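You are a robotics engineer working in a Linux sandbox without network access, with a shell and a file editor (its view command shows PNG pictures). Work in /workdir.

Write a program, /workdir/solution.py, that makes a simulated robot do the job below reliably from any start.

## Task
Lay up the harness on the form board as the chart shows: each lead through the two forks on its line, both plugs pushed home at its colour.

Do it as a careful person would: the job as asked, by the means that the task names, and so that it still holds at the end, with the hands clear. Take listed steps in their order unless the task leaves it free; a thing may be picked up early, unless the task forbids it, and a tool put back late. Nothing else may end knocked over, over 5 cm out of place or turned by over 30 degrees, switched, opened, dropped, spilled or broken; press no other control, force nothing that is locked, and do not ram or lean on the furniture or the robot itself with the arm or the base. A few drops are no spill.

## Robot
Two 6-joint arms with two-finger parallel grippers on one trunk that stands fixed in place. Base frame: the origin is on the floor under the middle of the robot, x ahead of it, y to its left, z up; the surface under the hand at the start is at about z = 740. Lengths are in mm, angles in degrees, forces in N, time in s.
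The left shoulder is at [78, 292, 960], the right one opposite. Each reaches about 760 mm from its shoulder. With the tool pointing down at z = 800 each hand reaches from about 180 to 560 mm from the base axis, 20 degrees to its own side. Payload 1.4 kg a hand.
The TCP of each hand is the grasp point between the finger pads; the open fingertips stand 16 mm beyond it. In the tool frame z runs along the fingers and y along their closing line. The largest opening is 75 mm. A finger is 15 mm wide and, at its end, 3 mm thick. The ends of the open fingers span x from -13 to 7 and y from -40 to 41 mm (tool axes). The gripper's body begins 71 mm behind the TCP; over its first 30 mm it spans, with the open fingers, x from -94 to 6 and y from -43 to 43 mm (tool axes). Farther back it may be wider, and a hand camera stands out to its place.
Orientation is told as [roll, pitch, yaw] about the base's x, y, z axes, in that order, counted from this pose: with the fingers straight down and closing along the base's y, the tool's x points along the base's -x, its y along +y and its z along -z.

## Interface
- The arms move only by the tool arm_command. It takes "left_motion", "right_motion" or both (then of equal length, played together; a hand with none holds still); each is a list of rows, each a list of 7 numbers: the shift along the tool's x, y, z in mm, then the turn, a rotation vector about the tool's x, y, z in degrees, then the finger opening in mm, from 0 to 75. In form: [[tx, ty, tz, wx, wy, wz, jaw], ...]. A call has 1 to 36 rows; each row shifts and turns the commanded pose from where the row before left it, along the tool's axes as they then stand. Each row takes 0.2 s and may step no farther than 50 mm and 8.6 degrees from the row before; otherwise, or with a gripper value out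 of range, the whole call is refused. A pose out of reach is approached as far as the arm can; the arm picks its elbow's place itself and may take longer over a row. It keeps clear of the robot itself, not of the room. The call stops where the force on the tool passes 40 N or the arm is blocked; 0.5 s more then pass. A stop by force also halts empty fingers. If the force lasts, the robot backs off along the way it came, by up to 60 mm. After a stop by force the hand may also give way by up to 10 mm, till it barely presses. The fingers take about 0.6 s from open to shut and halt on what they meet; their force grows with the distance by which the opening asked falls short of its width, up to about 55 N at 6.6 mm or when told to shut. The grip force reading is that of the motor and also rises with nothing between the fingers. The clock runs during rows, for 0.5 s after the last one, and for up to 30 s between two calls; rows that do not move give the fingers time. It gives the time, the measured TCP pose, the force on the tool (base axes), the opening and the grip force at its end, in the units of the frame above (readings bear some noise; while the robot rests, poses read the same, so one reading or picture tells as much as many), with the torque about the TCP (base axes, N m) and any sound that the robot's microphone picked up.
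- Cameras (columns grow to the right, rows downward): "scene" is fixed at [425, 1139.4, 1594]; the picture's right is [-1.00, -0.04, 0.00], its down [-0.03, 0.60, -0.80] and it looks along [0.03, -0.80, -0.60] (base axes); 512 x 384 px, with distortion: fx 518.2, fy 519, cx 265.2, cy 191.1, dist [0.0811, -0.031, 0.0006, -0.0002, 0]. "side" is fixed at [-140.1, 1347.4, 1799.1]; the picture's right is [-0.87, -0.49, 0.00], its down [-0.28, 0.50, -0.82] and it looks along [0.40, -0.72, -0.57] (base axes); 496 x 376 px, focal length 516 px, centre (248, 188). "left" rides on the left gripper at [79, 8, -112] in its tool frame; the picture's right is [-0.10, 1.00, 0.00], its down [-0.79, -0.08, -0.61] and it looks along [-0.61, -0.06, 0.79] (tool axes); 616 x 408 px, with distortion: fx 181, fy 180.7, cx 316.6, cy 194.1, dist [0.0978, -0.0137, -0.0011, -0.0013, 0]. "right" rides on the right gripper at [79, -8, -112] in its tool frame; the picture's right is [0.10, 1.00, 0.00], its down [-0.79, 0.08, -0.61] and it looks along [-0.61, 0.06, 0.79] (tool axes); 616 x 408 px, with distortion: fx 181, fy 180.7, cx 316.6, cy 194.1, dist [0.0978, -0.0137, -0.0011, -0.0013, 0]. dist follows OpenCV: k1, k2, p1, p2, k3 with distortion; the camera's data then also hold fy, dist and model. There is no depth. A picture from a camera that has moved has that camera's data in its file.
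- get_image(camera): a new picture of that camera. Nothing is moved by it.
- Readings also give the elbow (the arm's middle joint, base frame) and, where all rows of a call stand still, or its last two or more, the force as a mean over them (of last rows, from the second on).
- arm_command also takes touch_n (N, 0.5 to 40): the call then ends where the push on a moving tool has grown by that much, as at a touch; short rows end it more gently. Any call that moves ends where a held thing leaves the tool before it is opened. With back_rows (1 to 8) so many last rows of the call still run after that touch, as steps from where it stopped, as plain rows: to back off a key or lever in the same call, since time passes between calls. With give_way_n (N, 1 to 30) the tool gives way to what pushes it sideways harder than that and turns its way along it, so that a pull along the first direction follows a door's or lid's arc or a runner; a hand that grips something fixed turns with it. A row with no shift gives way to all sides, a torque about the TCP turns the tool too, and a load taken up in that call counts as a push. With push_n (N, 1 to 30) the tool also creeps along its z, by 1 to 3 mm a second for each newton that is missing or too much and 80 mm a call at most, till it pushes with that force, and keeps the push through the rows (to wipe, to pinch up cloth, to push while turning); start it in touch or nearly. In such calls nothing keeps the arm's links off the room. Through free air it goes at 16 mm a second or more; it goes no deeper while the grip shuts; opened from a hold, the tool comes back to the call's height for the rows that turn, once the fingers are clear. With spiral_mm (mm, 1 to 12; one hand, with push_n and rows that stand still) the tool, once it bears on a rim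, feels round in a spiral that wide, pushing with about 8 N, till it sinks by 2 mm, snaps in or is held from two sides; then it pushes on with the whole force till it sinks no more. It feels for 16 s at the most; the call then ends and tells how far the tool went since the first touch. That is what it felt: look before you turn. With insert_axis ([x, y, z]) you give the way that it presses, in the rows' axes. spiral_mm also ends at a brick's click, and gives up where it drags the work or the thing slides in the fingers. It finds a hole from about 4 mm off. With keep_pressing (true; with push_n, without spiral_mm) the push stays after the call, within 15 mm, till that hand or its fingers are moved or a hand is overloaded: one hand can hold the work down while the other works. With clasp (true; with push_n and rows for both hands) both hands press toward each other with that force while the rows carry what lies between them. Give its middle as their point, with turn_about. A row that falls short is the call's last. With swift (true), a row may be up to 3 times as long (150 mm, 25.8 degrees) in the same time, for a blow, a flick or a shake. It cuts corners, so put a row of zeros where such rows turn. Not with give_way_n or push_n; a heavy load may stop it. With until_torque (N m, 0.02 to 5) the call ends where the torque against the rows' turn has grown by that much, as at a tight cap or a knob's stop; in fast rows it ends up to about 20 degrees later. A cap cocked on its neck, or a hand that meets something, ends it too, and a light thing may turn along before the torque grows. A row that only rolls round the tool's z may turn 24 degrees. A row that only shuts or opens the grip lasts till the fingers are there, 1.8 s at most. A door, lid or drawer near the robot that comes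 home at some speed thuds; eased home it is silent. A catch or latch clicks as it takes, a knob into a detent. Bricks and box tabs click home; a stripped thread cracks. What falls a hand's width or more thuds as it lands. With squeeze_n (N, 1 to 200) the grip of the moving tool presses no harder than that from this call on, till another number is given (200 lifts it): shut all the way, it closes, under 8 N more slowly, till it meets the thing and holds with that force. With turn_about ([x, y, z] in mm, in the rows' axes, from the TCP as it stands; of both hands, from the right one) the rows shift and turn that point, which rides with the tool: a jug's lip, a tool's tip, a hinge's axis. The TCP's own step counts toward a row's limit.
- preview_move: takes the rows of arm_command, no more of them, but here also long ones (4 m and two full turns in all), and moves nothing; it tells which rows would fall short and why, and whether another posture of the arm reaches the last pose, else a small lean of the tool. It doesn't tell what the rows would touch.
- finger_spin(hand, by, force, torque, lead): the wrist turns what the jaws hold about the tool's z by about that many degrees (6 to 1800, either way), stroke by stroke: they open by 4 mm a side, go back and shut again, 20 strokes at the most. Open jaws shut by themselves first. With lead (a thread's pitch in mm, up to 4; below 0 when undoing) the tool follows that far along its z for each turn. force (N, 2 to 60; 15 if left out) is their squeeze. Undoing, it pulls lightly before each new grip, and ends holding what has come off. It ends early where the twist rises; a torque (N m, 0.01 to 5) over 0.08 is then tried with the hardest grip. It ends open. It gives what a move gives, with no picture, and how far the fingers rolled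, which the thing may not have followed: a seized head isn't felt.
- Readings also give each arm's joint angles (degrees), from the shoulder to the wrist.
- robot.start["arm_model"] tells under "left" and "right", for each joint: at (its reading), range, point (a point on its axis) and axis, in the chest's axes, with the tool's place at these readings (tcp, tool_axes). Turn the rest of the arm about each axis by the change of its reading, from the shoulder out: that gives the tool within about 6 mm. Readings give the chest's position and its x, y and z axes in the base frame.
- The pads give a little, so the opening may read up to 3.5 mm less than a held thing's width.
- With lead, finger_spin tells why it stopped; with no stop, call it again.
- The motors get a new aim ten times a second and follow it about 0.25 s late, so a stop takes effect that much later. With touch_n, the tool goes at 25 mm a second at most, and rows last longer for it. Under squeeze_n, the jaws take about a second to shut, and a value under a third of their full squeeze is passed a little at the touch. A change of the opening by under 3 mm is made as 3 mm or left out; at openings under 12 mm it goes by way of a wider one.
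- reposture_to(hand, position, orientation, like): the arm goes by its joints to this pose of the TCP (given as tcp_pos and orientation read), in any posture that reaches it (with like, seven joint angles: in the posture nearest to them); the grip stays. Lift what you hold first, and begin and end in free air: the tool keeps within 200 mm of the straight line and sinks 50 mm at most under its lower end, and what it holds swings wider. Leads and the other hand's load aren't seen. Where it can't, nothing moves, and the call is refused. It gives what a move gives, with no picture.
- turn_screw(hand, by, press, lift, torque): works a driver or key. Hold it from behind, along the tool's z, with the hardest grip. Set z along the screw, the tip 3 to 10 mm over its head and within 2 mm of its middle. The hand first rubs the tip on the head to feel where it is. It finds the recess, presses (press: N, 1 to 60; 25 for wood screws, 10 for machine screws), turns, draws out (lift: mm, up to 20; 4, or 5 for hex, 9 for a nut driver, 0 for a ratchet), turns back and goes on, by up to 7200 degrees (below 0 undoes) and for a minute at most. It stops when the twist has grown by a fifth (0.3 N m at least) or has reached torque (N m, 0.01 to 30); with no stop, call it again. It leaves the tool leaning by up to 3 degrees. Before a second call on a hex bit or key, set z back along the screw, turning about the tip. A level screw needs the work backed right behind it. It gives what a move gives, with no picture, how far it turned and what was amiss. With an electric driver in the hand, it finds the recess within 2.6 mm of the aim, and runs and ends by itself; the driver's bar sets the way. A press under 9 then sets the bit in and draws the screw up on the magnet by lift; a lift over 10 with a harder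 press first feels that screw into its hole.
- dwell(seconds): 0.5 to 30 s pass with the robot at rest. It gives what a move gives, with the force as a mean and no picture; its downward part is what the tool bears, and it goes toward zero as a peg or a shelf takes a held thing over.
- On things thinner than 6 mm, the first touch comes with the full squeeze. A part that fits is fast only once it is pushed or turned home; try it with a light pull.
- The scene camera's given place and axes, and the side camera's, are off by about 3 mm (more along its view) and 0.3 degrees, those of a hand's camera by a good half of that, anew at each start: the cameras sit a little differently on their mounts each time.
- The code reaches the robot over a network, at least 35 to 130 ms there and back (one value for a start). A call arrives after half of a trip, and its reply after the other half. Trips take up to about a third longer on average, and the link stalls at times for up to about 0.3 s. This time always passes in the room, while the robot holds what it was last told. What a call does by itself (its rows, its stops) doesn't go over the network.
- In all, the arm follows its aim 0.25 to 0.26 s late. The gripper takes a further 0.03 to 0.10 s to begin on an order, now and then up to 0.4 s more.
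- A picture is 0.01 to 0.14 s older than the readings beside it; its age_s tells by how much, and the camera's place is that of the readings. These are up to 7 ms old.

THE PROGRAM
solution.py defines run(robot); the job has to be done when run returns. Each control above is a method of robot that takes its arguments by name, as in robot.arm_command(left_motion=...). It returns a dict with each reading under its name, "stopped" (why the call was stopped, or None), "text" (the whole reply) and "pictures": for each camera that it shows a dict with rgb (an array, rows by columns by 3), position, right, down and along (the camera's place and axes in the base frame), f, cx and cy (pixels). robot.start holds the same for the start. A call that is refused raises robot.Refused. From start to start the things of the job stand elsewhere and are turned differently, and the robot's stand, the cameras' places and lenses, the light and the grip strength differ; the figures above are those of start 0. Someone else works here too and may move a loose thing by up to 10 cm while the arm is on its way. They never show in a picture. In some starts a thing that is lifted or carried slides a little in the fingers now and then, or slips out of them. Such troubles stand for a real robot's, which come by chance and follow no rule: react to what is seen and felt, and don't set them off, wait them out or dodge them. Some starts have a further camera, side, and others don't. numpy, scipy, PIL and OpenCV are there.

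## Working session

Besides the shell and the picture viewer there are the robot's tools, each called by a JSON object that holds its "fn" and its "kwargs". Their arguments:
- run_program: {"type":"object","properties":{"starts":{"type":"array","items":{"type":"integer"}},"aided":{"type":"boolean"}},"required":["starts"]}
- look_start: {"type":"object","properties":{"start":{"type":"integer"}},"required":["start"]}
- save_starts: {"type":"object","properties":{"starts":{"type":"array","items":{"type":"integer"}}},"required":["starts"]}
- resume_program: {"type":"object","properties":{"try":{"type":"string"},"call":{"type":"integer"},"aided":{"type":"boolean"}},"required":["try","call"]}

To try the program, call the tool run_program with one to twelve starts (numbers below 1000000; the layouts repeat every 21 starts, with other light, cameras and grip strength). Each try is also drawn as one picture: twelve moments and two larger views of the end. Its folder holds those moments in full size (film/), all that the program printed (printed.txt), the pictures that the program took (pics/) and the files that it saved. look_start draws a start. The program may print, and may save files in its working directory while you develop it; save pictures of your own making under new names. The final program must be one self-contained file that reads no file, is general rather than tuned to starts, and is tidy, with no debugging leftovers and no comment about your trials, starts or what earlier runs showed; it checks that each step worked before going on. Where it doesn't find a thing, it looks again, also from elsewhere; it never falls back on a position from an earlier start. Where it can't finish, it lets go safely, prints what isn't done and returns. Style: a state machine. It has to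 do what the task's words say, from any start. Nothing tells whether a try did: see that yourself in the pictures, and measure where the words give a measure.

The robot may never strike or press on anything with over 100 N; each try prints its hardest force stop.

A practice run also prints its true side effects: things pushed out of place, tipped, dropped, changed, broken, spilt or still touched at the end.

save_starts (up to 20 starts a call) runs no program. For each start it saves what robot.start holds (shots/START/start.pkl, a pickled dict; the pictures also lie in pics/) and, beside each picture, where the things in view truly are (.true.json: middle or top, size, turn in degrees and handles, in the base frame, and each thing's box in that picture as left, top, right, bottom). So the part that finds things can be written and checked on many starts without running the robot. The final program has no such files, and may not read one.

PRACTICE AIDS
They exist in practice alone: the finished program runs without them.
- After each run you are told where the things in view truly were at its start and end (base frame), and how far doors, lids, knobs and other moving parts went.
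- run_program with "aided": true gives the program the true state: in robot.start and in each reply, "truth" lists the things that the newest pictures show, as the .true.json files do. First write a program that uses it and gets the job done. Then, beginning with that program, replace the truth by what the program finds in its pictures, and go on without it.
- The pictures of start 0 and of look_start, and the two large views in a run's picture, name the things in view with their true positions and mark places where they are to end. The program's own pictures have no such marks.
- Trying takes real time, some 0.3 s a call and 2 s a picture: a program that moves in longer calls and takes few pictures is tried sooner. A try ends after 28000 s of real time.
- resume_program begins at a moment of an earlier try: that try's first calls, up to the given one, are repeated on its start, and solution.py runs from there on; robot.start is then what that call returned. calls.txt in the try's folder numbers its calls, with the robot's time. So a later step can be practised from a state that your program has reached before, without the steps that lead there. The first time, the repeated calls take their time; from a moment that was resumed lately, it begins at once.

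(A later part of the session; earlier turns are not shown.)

View /workdir/tmp/m.png

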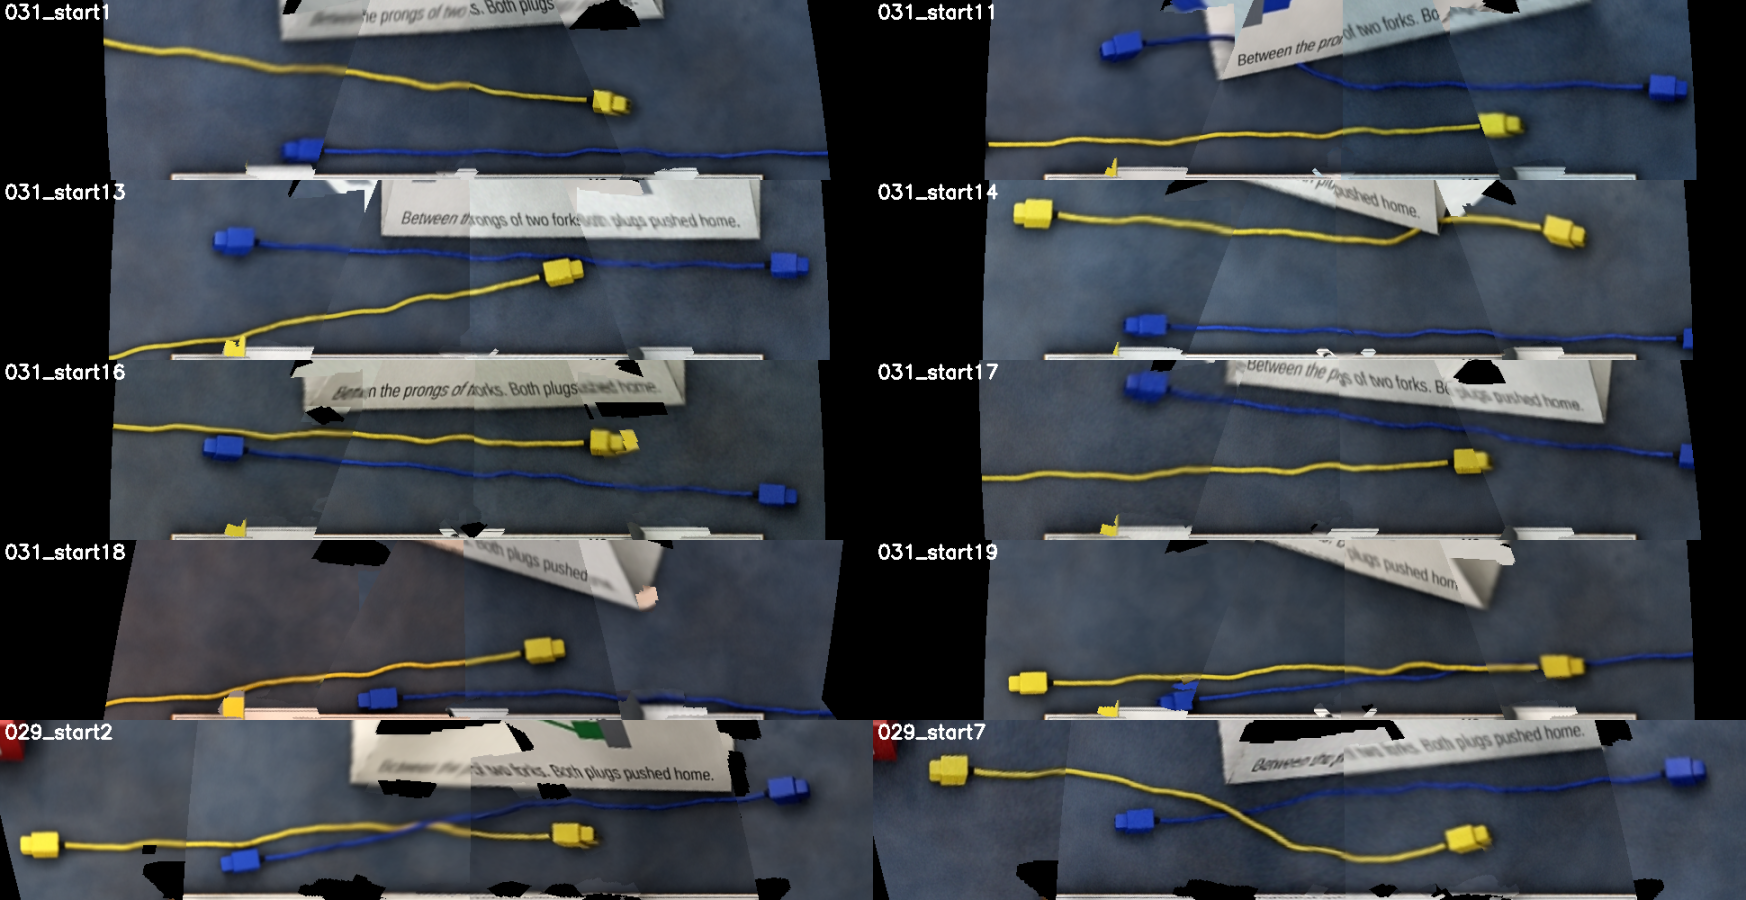

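```bash
cd /workdir; ls; ls src dev; wc -l src/*.py; cat dev/mk.sh; cat dev/main.py; cat dev/trace.py
```

```text
__pycache__
dev
pics
runs
shots
solution.py
src
start0
tmp
dev:
an1.py
an2.py
avg.py
ba.py
ba2.py
bench.py
catch.py
cmd.py
common.py
cross.py
cross2.py
cross3.py
cross4.py
e10.py
e11.py
e12.py
e13.py
e14.py
e2.py
e20.py
e21.py
e22.py
e23.py
e24.py
e3.py
e4.py
e5.py
e6.py
e7.py
e8.py
e9.py
exp.py
fk.py
grips.py
head.py
head2.py
ims.py
ins.py
ins2.py
jl.py
jq.py
kin.py
kin0.py
lib.py
main.py
mk.sh
mont.py
mosaic.py
moved.py
ov.py
pk.py
plugdim.py
pov.py
pre.py
press.py
prof.py
ray.py
refit.py
refit2.py
resid.py
sh.py
shots
show.py
stops.py
tfind.py
tr.py
trace.py
tt.py
util.py
vp.py

src:
a_geom.py
b_board.py
c_view.py
d_arm.py
e_plan.py
f_find.py
g_end.py
h_job.py
  131 src/a_geom.py
   56 src/b_board.py
  272 src/c_view.py
  301 src/d_arm.py
  110 src/e_plan.py
  158 src/f_find.py
  255 src/g_end.py
  331 src/h_job.py
 1614 total
#!/bin/bash
cd /workdir; cat src/[a-z]*.py dev/trace.py "$@" > solution.py; python3 -m py_compile solution.py


def run(robot):
    robot=Spy(robot); job=Job(robot)
    try:
        job.run()
        robot.get_image(camera='scene')
        if robot.truth:
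            out=''
            for col in COLOURS:
                for i,S in enumerate(socket_poses(col)):
                    S=pose([530,50*round(job.rig.board[1,3]/50),752])@S; t=robot.plug(col,S[:3,3])
                    out+=f" {col[0]}{'AB'[i]} "+('?' if not t else f"{apply(inv(S),t['centre'])[1]-2:.0f}")
            note(out)
        say(' '.join(l.split(' ',2)[2] for l in robot.lines if ' fork ' in l))
        note('calls',robot.n,'time',round(job.rig.arms[0].time),'states',sum('STATE' in l for l in robot.lines))
    finally: robot.dump()
import pickle,time
np.set_printoptions(precision=1,suppress=True,linewidth=200)
SPY=None
VAR={}
class Spy:
    def __init__(s,robot):
        global SPY; SPY=s
        s.robot=robot; s.start=robot.start; s.Refused=robot.Refused; s.log=[]; s.truth=robot.start.get('truth'); s.n=0; s.t0=time.time(); s.ev=[]; s.lines=[]
    def __getattr__(s,name):
        f=getattr(s.robot,name)
        def g(**kw):
            r=f(**kw); s.n+=1
            if r.get('truth'): s.truth=r['truth']
            s.log.append((name,kw,{k:v for k,v in r.items() if k!='pictures'}))
            if name!='get_image' and name!='preview_move':
                ex=[l for l in r['text'].split('\n') if l.split(':')[0] not in r and 'joints allow' not in l]
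                ex+=[f'{k}: {v}' for k,v in r.items() if 'reach' in k]
                if r['stopped'] or ex or r.get('heard') not in (None,'snap'): say('   #',s.n,r['stopped'],[x[:150] for x in ex],r.get('heard'))
            return r
        return g
    def dump(s): open('trace.txt','w').write('\n'.join(s.lines)+'\n'); pickle.dump(s.log,open('log.pkl','wb')); pickle.dump(s.ev,open('ev.pkl','wb')); print('real',round(time.time()-s.t0))
    def plug(s,col,near):
        if not s.truth: return None
        T=s.truth['things'] if isinstance(s.truth,dict) else s.truth
        T=[t for t in T if t['name']==col+' plug']
        return min(T,key=lambda t:norm(np.array(t['centre'])-near)) if T else None
def tplug(t):
    R=turn(t['yaw']*Z); return pose(np.array(t['centre'])+[0,0,.5]-2*R[:,1],R)
R0=np.array([[0,1,0],[1,0,0],[0,0,-1.]])
def rt(G): return f"{np.degrees(np.arctan2(G[0,2],-G[2,2])):.0f}/{np.degrees(np.arcsin(G[1,2])):.0f}"
def trace(tag,e,*a):
    name=e.colour[0]+'AB'[e.index] if hasattr(e,'index') else ''
    if tag=='settle': SPY.lines.append(f'{SPY.n} ~ {a[0]}'); return
    if a and isinstance(a[0],View):
        v,p,s=a[:3]; t=SPY.plug(e.colour,p[:3,3]); H=inv(v.tool)@p
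        SPY.ev.append((SPY.n,tag,e.colour,e.index,v.camera,v.tool,p,s,t,e.rig.board))
        d=''
        off=e.rig.board[:3,3]-[530,50*round(e.rig.board[1,3]/50),752]; TB=pose(e.rig.board[:3,3]-off); p=TB@inv(e.rig.board)@p
        if t: d=f"err {apply(p,[0,2,0])-t['centre']} y{(np.degrees(np.arctan2(-p[0,1],p[1,1]))-t['yaw']+180)%360-180:.0f} p{180-np.degrees(np.arccos(p[2,1]))-t['tilt']:.0f}"
        if t and tag=='nose':
            ax=turn(t['yaw']*Z)@turn((t['tilt']-90)*X)@Y; d+=f" TRUE {apply(inv(TB@inv(e.rig.board)@e.socket),t['centre']+24*ax)-14*Y} p{t['tilt']-90}"
        h=f"boot {apply(H,BOOT)} {turn_of(H[:3,:3]@R0)} w {e.arm.width}" if tag in('shut','hold') else ''
        say(SPY.n,tag,name,v.counts,f'{s:.2f}',h,d,*[round(float(x),1) if isinstance(x,float) else x for x in a[3:]])
    else: say(SPY.n,tag,name,*a)
def say(*a): SPY.lines.append(' '.join(map(str,a)))
def note(*a): say(*a); print(*a)
```

```bash
cd /workdir; cat src/a_*.py src/b_*.py
```

```text
import contextlib
import itertools

import cv2
import numpy as np
from scipy.spatial.transform import Rotation

# ---------------------------------------------------------------- poses (4 x 4, mm and degrees)

X, Y, Z = np.eye(3)
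DOWN = np.diag([-1.0, 1.0, -1.0])


def turn(vector):
    """Rotation matrix of a rotation vector in degrees."""
    return cv2.Rodrigues(np.radians(np.asarray(vector, float)))[0]


def turn_of(matrix):
    return np.degrees(Rotation.from_matrix(matrix).as_rotvec())


def pose(position=(0, 0, 0), rotation=np.eye(3)):
    out = np.eye(4)
    out[:3, :3], out[:3, 3] = rotation, position
    return out


def inv(t):
    return pose(-t[:3, :3].T @ t[:3, 3], t[:3, :3].T)


def apply(t, points):
    return np.asarray(points, float) @ t[:3, :3].T + t[:3, 3]


def shifted(t, shift):
    return pose(t[:3, 3] + shift, t[:3, :3])


def nudged(t, step):
    """The pose shifted by step[:3] and turned about its own origin by step[3:], in outer axes."""
    return pose(t[:3, 3] + step[:3], turn(step[3:]) @ t[:3, :3])


def step_between(a, b):
    """The step that nudges a to b."""
    return np.r_[b[:3, 3] - a[:3, 3], turn_of(b[:3, :3] @ a[:3, :3].T)]


def norm(v):
    return np.linalg.norm(v, axis=-1)


def unit(v):
    v = np.asarray(v, float)
    return v / np.maximum(norm(v), 1e-9)[..., None]


def ray_hits_boxes(origins, directions, boxes, reach=np.inf):
    """Whether each ray meets one of the axis-parallel boxes (n, 2, 3) within reach times its direction."""
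    d = np.where(np.abs(directions) < 1e-9, 1e-9, directions)[:, None]
    o = np.broadcast_to(origins, directions.shape)[:, None]
    t0, t1 = (boxes[None, :, 0] - o) / d, (boxes[None, :, 1] - o) / d
    enter, leave = np.minimum(t0, t1).max(2), np.maximum(t0, t1).min(2)
    return ((leave > np.maximum(enter, 0)) & (enter < reach)).any(1)


# ---------------------------------------------------------------- the arms' kinematics

JOINT_RANGE = np.array([[-148, 173], [-88, 118], [2, 175], [-88, 88], [2, 178], [-118, 118]], float)
SHOULDER_OUT, UPPER_ARM, FOREARM, WRIST = 20.0, 264.0, np.array([245.0, 0, 60.0]), 74.0
HAND = np.array([-44.0, 0, -166.3])
FOREARM_LENGTH = float(norm(FOREARM))
FOREARM_ANGLE = float(np.degrees(np.arctan2(FOREARM[2], FOREARM[0])))
FULL_STRETCH = UPPER_ARM + FOREARM_LENGTH
FINGERTIP, FINGER_EDGE, WIDEST = 16.0, 5.5, 75.0


class Chain:
    """Forward and inverse kinematics of one arm."""

    def __init__(self, base, mirror):
        self.base, self.mirror = np.asarray(base, float), mirror

    def frames(self, q):
        """Points and axes of the six joints, and the tool's pose."""
        m = self.mirror
        axes = (m * Z, Y, Y, Y, -m * X, -m * Z)
        links = (SHOULDER_OUT * X, UPPER_ARM * Z, FOREARM, -WRIST * Z, 0 * Z, HAND)
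        p, r, points, directions = self.base, np.eye(3), [], []
        for axis, angle, link in zip(axes, q - np.array([0, 0, 90, 90, 90, 0]), links):
            points.append(p)
            directions.append(r @ axis)
            r = r @ turn(axis * angle)
            p = p + r @ link
        return np.array(points), np.array(directions), pose(p, r @ DOWN)

    def forward(self, q):
        return self.frames(q)[2]

    def jacobian(self, q, point=None):
        """Motion of a point on the tool (mm) and the tool's turn (degrees) for a degree of each joint."""
        points, axes, tool = self.frames(q)
        point = tool[:3, 3] if point is None else point
        return np.hstack([np.radians(np.cross(axes, point - points)), axes]).T

    def solve(self, tool):
        """Joint angles for a pose, and how far the wrist stands from the shoulder."""
        r = tool[:3, :3] @ DOWN
        wrist = tool[:3, 3] - r @ HAND - self.base
        heading = np.degrees(np.arctan2(wrist[1], wrist[0]))
        back = turn(-heading * Z)
        m = back @ r
        pitch, side, roll = np.degrees([np.arctan2(m[0, 2], m[2, 2]), -np.arcsin(np.clip(m[1, 2], -1, 1)),
                                        np.arctan2(m[1, 0], m[1, 1])])
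        w = back @ wrist + turn(pitch * Y) @ (WRIST * Z) - SHOULDER_OUT * X
        stretch = np.hypot(w[0], w[2])
        cosine = (stretch ** 2 - UPPER_ARM ** 2 - FOREARM_LENGTH ** 2) / (2 * UPPER_ARM * FOREARM_LENGTH)
        bend = np.arccos(np.clip(cosine, -1, 1))
        lead = np.arctan2(FOREARM_LENGTH * np.sin(bend), UPPER_ARM + FOREARM_LENGTH * np.cos(bend))
        q2, q3 = np.degrees(np.arctan2(w[0], w[2]) - lead), np.degrees(bend) + FOREARM_ANGLE
        return np.array([self.mirror * heading, q2, q3, pitch + 180 - q2 - q3,
                         90 - self.mirror * side, -self.mirror * roll]), stretch

    def margin(self, tool):
        """How well a pose lies in reach: the least travel that a joint, or the stretched arm, has to spare."""
        q, stretch = self.solve(tool)
        return min((FULL_STRETCH - stretch) / 2.5, np.min(q - JOINT_RANGE[:, 0]), np.min(JOINT_RANGE[:, 1] - q))


# ---------------------------------------------------------------- the form board and the plugs
# Board frame: origin in the middle of the board's top, y along it towards the socket strip.

COLOURS = ("red", "green", "blue", "yellow")
BOARD_HALF = np.array([104.8, 329.6])
BOARD_THICKNESS = 12.0
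HOUSING_HEIGHT, HOUSING_DEPTH, HOUSING_HALF_WIDTH, STRIP_HALF_WIDTH = 38.0, 34.0, 20.0, 88.0
HOLE_HEIGHT, HOLE_HALF = 20.0, (7.3, 4.7)
FORKS = np.array([[0.0, 120.0], [40.0, -20.0], [-40.0, -20.0]])
# For each line: its socket in the strip, its second fork, its single socket, and its offset in the forks.
LINES = {"red": ((22, 269.8), 1, (78, -170.2), 5.0), "blue": ((-66, 269.8), 1, (28, -280.2), 1.6),
         "yellow": ((66, 269.8), 2, (-26, -260.2), -1.7), "green": ((-22, 269.8), 2, (-78, -150.2), -5.3)}
HOUSINGS = np.array([[(-STRIP_HALF_WIDTH, 269.8, 0), (STRIP_HALF_WIDTH, 269.8 + HOUSING_DEPTH, HOUSING_HEIGHT)]]
                    + [[(x - HOUSING_HALF_WIDTH, y - HOUSING_DEPTH, 0), (x + HOUSING_HALF_WIDTH, y, HOUSING_HEIGHT)]
                       for _, _, (x, y), _ in LINES.values()])

# Plug frame: origin in the middle of the body, y towards the nose, z through the broad face.
BODY_HALF, NOSE_LENGTH = np.array([10.0, 14.0, 7.5]), 12.0
BOOT, NOSE_TIP = -(BODY_HALF[1] + 4) * Y, (BODY_HALF[1] + NOSE_LENGTH) * Y
# The body, the nose up to its chamfer, and the boot; and the dark face of the nose's tip.
PLUG_BOXES = np.array([[-BODY_HALF, BODY_HALF], [(-7, 14, -4.5), (7, 24.5, 4.5)], [(-4.5, -28, -4.5), (4.5, -14, 4.5)]])
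BODY_ROUNDING, NOSE_ROUNDING, TIP_HALF = 1.4, 0.1, (4.0, 2.5)
# From the middle of one plug's body to the other's.
LEAD_LENGTH = {"red": 486.0, "green": 466.0, "blue": 611.0, "yellow": 591.0}


def board_marks():
    """Points on the board's lines and edges: place, way along, way to the marked side, kind, colour."""
    marks = []

    def stroke(a, b, side, kind, colour, count, margin):
        a, b = np.asarray(a, float), np.asarray(b, float)
        for t in np.linspace(margin, 1 - margin, count):
            marks.append((a + (b - a) * t, unit(b - a), side, kind, colour))

    def rectangle(middle, u, v, inward, kind, colour, counts, margin=0.2):
        for a, b, count in ((u, v, counts[0]), (-u, v, counts[0]), (v, u, counts[1]), (-v, u, counts[1])):
            stroke(middle + a - b, middle + a + b, -inward * unit(a), kind, colour, count, margin)

    rectangle(0 * Z, BOARD_HALF[0] * X, BOARD_HALF[1] * Y, 1, "rim", "white", (60, 24), 0.02)
    for colour, (a, fork, b, offset) in LINES.items():
        line = [a, (a[0], a[1] - 36), FORKS[0] + (offset, 0), FORKS[fork] + (0.9 * offset, 0), (b[0], b[1] + 36), b]
        for i, (count, margin) in enumerate(((4, 0.15), (10, 0.22), (10, 0.18), (12, 0.15), (4, 0.15))):
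            stroke([*line[i], 0], [*line[i + 1], 0], X, "line", colour, count, margin)
        for (x, y), way in ((a, 1), (b, -1)):
            rectangle(np.array([x, y + 11.2 * way, HOUSING_HEIGHT + 0.3]), 13.05 * X, 9.1 * Y, 1, "label", colour, (5, 7))
            rectangle(np.array([x, y, HOLE_HEIGHT]), HOLE_HALF[0] * X, HOLE_HALF[1] * Z, -1, "hole", "grey", (3, 3))
    for fork, angle in itertools.product(FORKS, np.arange(16) * 22.5 + 11):
        out = turn(angle * Z) @ X
        marks.append((np.r_[fork, 0.8] + 16 * out, np.cross(Z, out), out, "foot", "white"))
    return [np.array(column) for column in zip(*marks)]


MARK_POINT, MARK_ALONG, MARK_SIDE, MARK_KIND, MARK_COLOUR = board_marks()
```

```bash
cd /workdir; cat src/c_*.py
```

```text
# ---------------------------------------------------------------- pictures

def sample(image, points):
    """Bilinear values of an image at pixel positions of any shape (..., 2)."""
    flat = np.asarray(points, np.float32).reshape(-1, 2)
    count = len(flat)
    grid = np.resize(flat, (count // 1000 + 1, 1000, 2)) if count else np.zeros((1, 1, 2), np.float32)
    values = cv2.remap(image, grid, None, cv2.INTER_LINEAR, borderMode=cv2.BORDER_REPLICATE)
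    return values.reshape(-1, *image.shape[2:])[:count].reshape(*np.shape(points)[:-1], *image.shape[2:])


def best_peaks(response, offsets, floor, spread):
    """For each row the strongest peak near offset 0: its offset, and whether there is one."""
    mid, before, after = response[:, 1:-1], response[:, :-2], response[:, 2:]
    worth = np.where((mid >= before) & (mid > after) & (mid > np.reshape(floor, (-1, 1))), mid, 0)
    worth = worth * np.exp(-0.5 * (offsets[1:-1] / spread) ** 2)
    i, rows = worth.argmax(1), np.arange(len(worth))
    b, m, a = before[rows, i], mid[rows, i], after[rows, i]
    fine = 0.5 * (b - a) / np.minimum(b - 2 * m + a, -1e-9)
    return offsets[i + 1] + np.clip(fine, -1, 1) * (offsets[1] - offsets[0]), worth[rows, i] > 0


def robust_step(residuals, state, centre, weights, scale):
    """One Gauss-Newton step on residuals(state), drawn towards centre; gives the new state and its covariance."""
    r = residuals(state)
    jac = np.stack([(residuals(state + 0.01 * e) - r) / 0.01 for e in np.eye(len(state))], 1)
    w = 4 / (1 + (r / scale) ** 2) ** 2
    covariance = np.linalg.inv(jac.T @ (jac * w[:, None]) + np.diag(weights))
    return state - covariance @ (jac.T @ (w * r) + weights * (state - centre)), covariance


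class View:
    """A picture with its camera. The camera's pose (x right, y down, z along) is refined against the board."""

    def __init__(self, picture, white=None):
        u, _, vt = np.linalg.svd(np.array([picture["right"], picture["down"], picture["along"]], float).T)
        self.camera = pose(picture["position"], u @ vt)
        self.focal = np.array([picture["f"], picture.get("fy", picture["f"])], float)
        self.centre = np.array([picture["cx"], picture["cy"]], float)
        self.dist = np.asarray(picture.get("dist", np.zeros(5)), float)
        rgb = np.asarray(picture["rgb"], np.float32)
        self.size = np.array(rgb.shape[1::-1])
        if white is None:
            least = rgb.min(2)
            white = np.median(rgb[least >= np.percentile(least, 97)], 0)
        self.white = white
        self.raw, self.rgb = rgb, rgb / np.asarray(white, np.float32)
        r, g, b = self.rgb.transpose(2, 0, 1)
        self.maps = {"red": np.maximum(0, r - g - 0.25 * np.maximum(g - b, 0)) / 0.6,
                     "green": np.maximum(0, g - r - 0.4 * np.maximum(b - g, 0)) / 0.35,
                     "blue": np.maximum(0, b - g - 0.08) / 0.4,
                     "yellow": np.maximum(0, np.minimum(r, g) - b) / 0.65,
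                     "white": self.rgb.min(2), "grey": self.rgb.mean(2)}
        self.blocked, self.fingers = np.zeros(rgb.shape[:2], bool), np.zeros(rgb.shape[:2], np.float32)
        self.purities = {}

    def purity(self, colour):
        """From 0 to 1, how surely each pixel has a lead's colour, be it lit or shaded."""
        if colour not in self.purities:
            r, g, b = self.rgb.transpose(2, 0, 1)
            lead, low, high = {"red": (r - np.maximum(g, b) - 2 * np.maximum(g - b - 0.05, 0), 0.2, 0.45),
                               "green": (g - np.maximum(r, b), 0.1, 0.3),
                               "blue": (b - np.maximum(r, g), 0.27, 0.42),
                               "yellow": (np.minimum(r, g) - b - np.abs(r - 1.1 * g), 0.15, 0.4)}[colour]
            self.purities[colour] = np.clip((lead / (self.rgb.max(2) + 0.06) - low) / (high - low), 0, 1)
        return self.purities[colour]

    def project(self, points, camera=None):
        camera = self.camera if camera is None else camera
        q = (np.asarray(points, float) - camera[:3, 3]) @ camera[:3, :3]
        depth = np.maximum(q[..., 2], 1e-3)
        x, y = np.clip(q[..., 0] / depth, -3, 3), np.clip(q[..., 1] / depth, -3, 3)
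        k1, k2, p1, p2, k3 = self.dist
        r2 = x * x + y * y
        radial = 1 + r2 * (k1 + r2 * (k2 + r2 * k3))
        uv = np.stack([x * radial + 2 * p1 * x * y + p2 * (r2 + 2 * x * x),
                       y * radial + p1 * (r2 + 2 * y * y) + 2 * p2 * x * y], -1) * self.focal + self.centre
        corner = np.sum((self.size / 2 / self.focal) ** 2)
        return np.where(((q[..., 2] < 5) | (r2 > 1.2 * corner))[..., None], -1e3, uv)

    def rays(self, pixels):
        matrix = np.array([[self.focal[0], 0, self.centre[0]], [0, self.focal[1], self.centre[1]], [0, 0, 1]])
        xy = cv2.undistortPoints(np.asarray(pixels, float).reshape(-1, 1, 2), matrix, self.dist)[:, 0]
        return np.c_[xy, np.ones(len(xy))] @ self.camera[:3, :3].T

    def open_at(self, pixels, border=3):
        """Whether pixels lie in the picture and clear of the robot."""
        inside = np.all((pixels > border) & (pixels < self.size - 1 - border), -1)
        u, v = np.moveaxis(np.clip(np.round(pixels), 0, self.size - 1).astype(int), -1, 0)
        return inside & ~self.blocked[v, u]

    def block_gripper(self):
        """Marks the hand's own dark fingers and body in a hand camera's picture."""
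        zone = np.zeros(self.blocked.shape, np.uint8)
        outline = np.array([(-62, -32), (62, -32), (168, 70), (100, 215), (-100, 215), (-168, 70)])
        cv2.fillPoly(zone, [np.round(outline * self.focal / 181 + self.centre).astype(np.int32)], 1)
        smooth = cv2.blur(self.rgb, (3, 3))
        dark = (smooth.max(2) < 0.36) & (np.ptp(smooth, axis=2) < 0.06)
        self.fingers = cv2.morphologyEx(zone & dark, cv2.MORPH_OPEN, np.ones((3, 3), np.uint8)).astype(np.float32)
        self.blocked = cv2.dilate(self.fingers.astype(np.uint8), np.ones((5, 5), np.uint8)) > 0

    # ---- the board

    def match_board(self, camera, span):
        """Looks across each visible mark for its line or edge. The camera is given in the board's frame."""
        uv = self.project(MARK_POINT, camera)
        along = unit(self.project(MARK_POINT + MARK_ALONG, camera) - uv)
        normal = along[:, ::-1] * (-1, 1)
        scale = np.sum((self.project(MARK_POINT + MARK_SIDE, camera) - uv) * normal, 1)
        normal, scale = normal * np.sign(scale)[:, None], np.abs(scale)
        sight = camera[:3, 3] - MARK_POINT
        use = self.open_at(uv) & (scale > 0.12) & (scale < 20)
        use &= ~ray_hits_boxes(MARK_POINT, sight, HOUSINGS + [[1.0], [-1.0]], 1)
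        use &= ~((MARK_KIND == "hole") & ((sight[:, 1] * MARK_POINT[:, 1] > 0) | (scale < 0.7)))
        use &= ~((MARK_KIND == "foot") & (scale < 0.6))
        index = np.flatnonzero(use)
        offsets = np.arange(-span - 4, span + 4.01, 0.5)
        points = uv[index, None] + offsets[:, None] * normal[index, None]
        profiles = np.zeros(points.shape[:2], np.float32)
        for colour in set(MARK_COLOUR[index]):
            rows = MARK_COLOUR[index] == colour
            profiles[rows] = sample(self.maps[colour], points[rows])
        is_line = MARK_KIND[index] == "line"
        inner = offsets[7:-7]
        sigma = np.where(is_line, np.clip(1.3 * scale[index], 0.75, 3), 1.0)[:, None, None]
        s = (offsets[None, None] - inner[None, :, None]) / sigma
        kernel = np.where(is_line[:, None, None], 0.2 * (1 - s * s), 0.5 * s) * np.exp(-0.5 * s * s) / sigma
        response = np.einsum("nij,nj->ni", kernel - kernel.mean(2, keepdims=True), profiles)
        floor = np.where(is_line, 0.035, np.where(np.isin(MARK_KIND[index], ("hole", "foot")), 0.1, 0.22))
        found, ok = best_peaks(response, inner, floor, 0.8 * span)
        return index[ok], (uv[index] + found[:, None] * normal[index])[ok], normal[index][ok], len(index)

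    def coarse_turn(self, frame, mount, extent):
        """The turn of the camera's carrier that lays the board's coloured marks best on their colours."""
        coloured = np.isin(MARK_COLOUR, COLOURS)
        points = (MARK_POINT + 3 * MARK_SIDE * (MARK_KIND == "label")[:, None])[coloured]
        layer = np.array([COLOURS.index(c) for c in MARK_COLOUR[coloured]])
        distance = np.stack([cv2.distanceTransform((self.maps[c] < 0.35).astype(np.uint8), cv2.DIST_L2, 3)
                             for c in COLOURS])
        best = np.zeros(3)
        for stride, count in ((2.0, int(np.ceil(extent / 2))), (1.0, 1)):
            near = np.exp(-0.5 * (np.minimum(distance, 99) / (2.5 * stride)) ** 2)
            scores = []
            for cell in itertools.product(range(-count, count + 1), repeat=3):
                angles = best + stride * np.array(cell)
                uv = self.project(points, nudged(frame, np.r_[0, 0, 0, angles]) @ mount)
                seen = self.open_at(uv, 0)
                u, v = np.round(uv[seen]).astype(int).T
                scores.append((near[layer[seen], v, u].sum() + 0.5 * np.sum(~seen) - 0.05 * angles @ angles, *angles))
            best = np.array(max(scores)[1:])
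        return best

    def fit_board(self, frame, mount, spread, start=np.zeros(6), spans=(9, 7, 5, 3, 2.5, 2.5)):
        """Refines frame (in the board's frame), which carries the camera at mount.

        Gives the step found, its covariance, and the counts of marks that fit and that should show."""
        state, weights = np.array(start, float), 1 / np.asarray(spread, float) ** 2
        covariance, fitting, shown = np.diag(1 / weights), 0, 0
        for span in spans:
            index, found, normal, shown = self.match_board(nudged(frame, state) @ mount, span)
            if len(index) < 12:
                return state, covariance, 0, shown

            def residuals(x):
                return np.sum((self.project(MARK_POINT[index], nudged(frame, x) @ mount) - found) * normal, 1)

            for _ in range(3):
                state, covariance = robust_step(residuals, state, 0, weights, span / 2.5)
            fitting = int(np.sum(np.abs(residuals(state)) < 0.7))
        return state, covariance, fitting, shown

    # ---- plugs

    def plug_edges(self, plug, board):
        """Points (plug frame) on the plug's visible edges, their pixels, normals there, and which are creases.

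        A normal points out of the outline, or across a crease towards the shaded face."""
        eye, up = apply(inv(plug), self.camera[:3, 3]), plug[2, :3]
        tip = NOSE_TIP + TIP_HALF[1] * np.sign(eye[2]) * Z
        edges = [(tip + t * X, X, Y, 0 * Y, 0, True) for t in np.linspace(-TIP_HALF[0], TIP_HALF[0], 8)]
        for (low, high), rounding, ways in zip(PLUG_BOXES, (BODY_ROUNDING, NOSE_ROUNDING), ((0, 1, 2), (1,))):
            middle, half = (low + high) / 2, (high - low) / 2
            for k, si, sj in itertools.product(ways, (-1, 1), (-1, 1)):
                ni, nj, way = si * np.eye(3)[k - 1], sj * np.eye(3)[k - 2], np.eye(3)[k]
                edge = middle + (ni + nj) * half
                facings = np.array([ni, nj]) @ unit(eye - edge)
                inner = facings.min() > 0.2 and abs((ni - nj) @ up) > 0.5
                if inner or facings[0] * facings[1] < 0:
                    outward = (ni - nj) * np.sign((nj - ni) @ up) if inner else ni + nj
                    edges += [(edge + t * way, way, outward, ni + nj, rounding, inner)
                              for t in np.linspace(1.5 - half[k], half[k] - 1.5, int(half[k] * 0.7) + 1)]
        points, along, outward, corner, rounding, crease = map(np.array, zip(*edges))
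        across = unit(np.cross(along, eye - points))
        across *= np.sign(np.sum(across * outward, 1))[:, None]
        free = ~ray_hits_boxes(points + 1.5 * unit(eye - points), eye - points, PLUG_BOXES)
        for gap in (0.5, 2.0):
            free &= crease | ~ray_hits_boxes(eye, points + gap * across - eye, PLUG_BOXES)
        points = points + rounding[:, None] * np.where(crease[:, None], -0.3 * corner, across - corner)
        on_board = apply(inv(board) @ plug, points)
        free &= ~ray_hits_boxes(on_board, apply(inv(board), self.camera[:3, 3]) - on_board, HOUSINGS + [[-1.5], [1.5]], 1)
        uv = self.project(apply(plug, points))
        normal = unit(self.project(apply(plug, points + along)) - uv)[:, ::-1] * (-1, 1)
        normal *= np.sign(np.sum((self.project(apply(plug, points + across)) - uv) * normal, 1))[:, None]
        free &= np.all((uv > 3) & (uv < self.size - 4), 1)
        for side in (-1.5, 1.5):
            free &= sample(self.fingers, uv + side * normal) < 0.5 + (side > 0)
        return points[free], uv[free], normal[free], crease[free]

    def match_plug(self, plug, board, colour, span):
        """Looks across the plug's outline for the edge of its colour, and across its creases for a step of shade."""
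        points, uv, normal, crease = self.plug_edges(plug, board)
        uv = uv + 0.7 * normal * ~crease[:, None]
        offsets = np.arange(-span - 3, span + 3.01, 0.5)
        lines = uv[:, None] + offsets[:, None] * normal[:, None]
        pure = sample(self.purity(colour), lines)
        s = offsets[None] - offsets[5:-5, None]
        falling = (-0.5 * s * np.exp(-0.5 * s * s)).T
        shading = np.log(sample(self.rgb, lines).max(2) + 0.1) @ (-s * np.exp(-s * s)).T
        shading *= pure @ np.abs(falling) > np.where(points[:, 1:2] < NOSE_TIP[1], 1.3, 0.7)
        response = np.where(crease[:, None], 3 * shading, pure @ falling)
        found, ok = best_peaks(response, offsets[5:-5], 0.35, 0.8 * span)
        edge = uv + found[:, None] * normal
        close = np.arange(-2.5, 2.51, 0.25)
        for _ in range(3):
            colours = sample(self.rgb, edge[:, None] + close[:, None] * normal[:, None])
            own, other = colours[:, :3].mean(1), colours[:, -3:].mean(1)
            share = np.einsum("nij,nj->ni", colours - other[:, None], own - other) / (norm(own - other)[:, None] ** 2 + 1e-6)
            edge += (np.clip((np.clip(share, -0.1, 1.1).mean(1) - 0.5) * 5.25, -1, 1) * ~crease)[:, None] * normal
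        ok &= ~crease | (span < 5)
        return points[ok], edge[ok], normal[ok], ~crease[ok], np.sum(~crease)

    def fit_plug(self, board, colour, guess, spread, pivot=np.zeros(3), spans=(8, 6, 4, 3, 2.5, 2.5)):
        """Refines a plug's pose by its edges, within spread along and about its own axes through pivot.

        Gives the pose and the share of the outline that fits."""
        def moved(x):
            return guess @ nudged(pose(pivot), x[:6]) @ pose(-pivot)

        state, weights, share = np.zeros(7), 1 / np.r_[spread, 0.6] ** 2, 0.0
        for span in spans:
            points, found, normal, outline, shown = self.match_plug(moved(state), board, colour, span)
            if np.sum(outline) < 8:
                return guess, 0.0

            def residuals(x):
                return np.sum((self.project(apply(moved(x), points)) - found) * normal, 1) + x[6] * outline

            for _ in range(3):
                state, _ = robust_step(residuals, state, 0, weights, span / 2.2)
            share = np.sum(np.abs(residuals(state)[outline]) < 0.8) / max(shown, 20)
        return moved(state), share


def fingertips(views, mount, opening):
    """The point between the open fingers' tips (tool frame), or None unless both have shown against the board."""
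    brightest, view, pixels, zoom = np.max([v.maps["grey"] for v in views], 0), views[0], [], 4
    window = np.stack(np.meshgrid(np.arange(-12 * zoom, 12 * zoom), np.arange(-8 * zoom, 12 * zoom)), -1) / zoom
    for side in (-1, 1):
        grid = view.project([FINGER_EDGE, side * (opening / 2 + 1.5), FINGERTIP], mount) + window
        patch = sample(brightest, grid)
        ground = np.median(patch[:8 * zoom])
        finger = patch < (ground + patch.min()) / 2
        top = len(finger) - np.argmax(finger[::-1].sum(1) < 2 * zoom)
        tip = finger[top:top + 3 * zoom]
        if ground < 0.6 or len(tip) < 3 * zoom or np.ptp(np.nonzero(tip)[1]) > 8 * zoom:
            return None
        pixels.append(grid[top:top + 3 * zoom][tip].mean(0))
    rays = view.rays(pixels) @ view.camera[:3, :3] @ mount[:3, :3].T
    lengths = np.linalg.lstsq(np.c_[-rays[0], rays[1]], (opening + 1.5) * Y, rcond=None)[0]
    return mount[:3, 3] + lengths @ rays / 2
```

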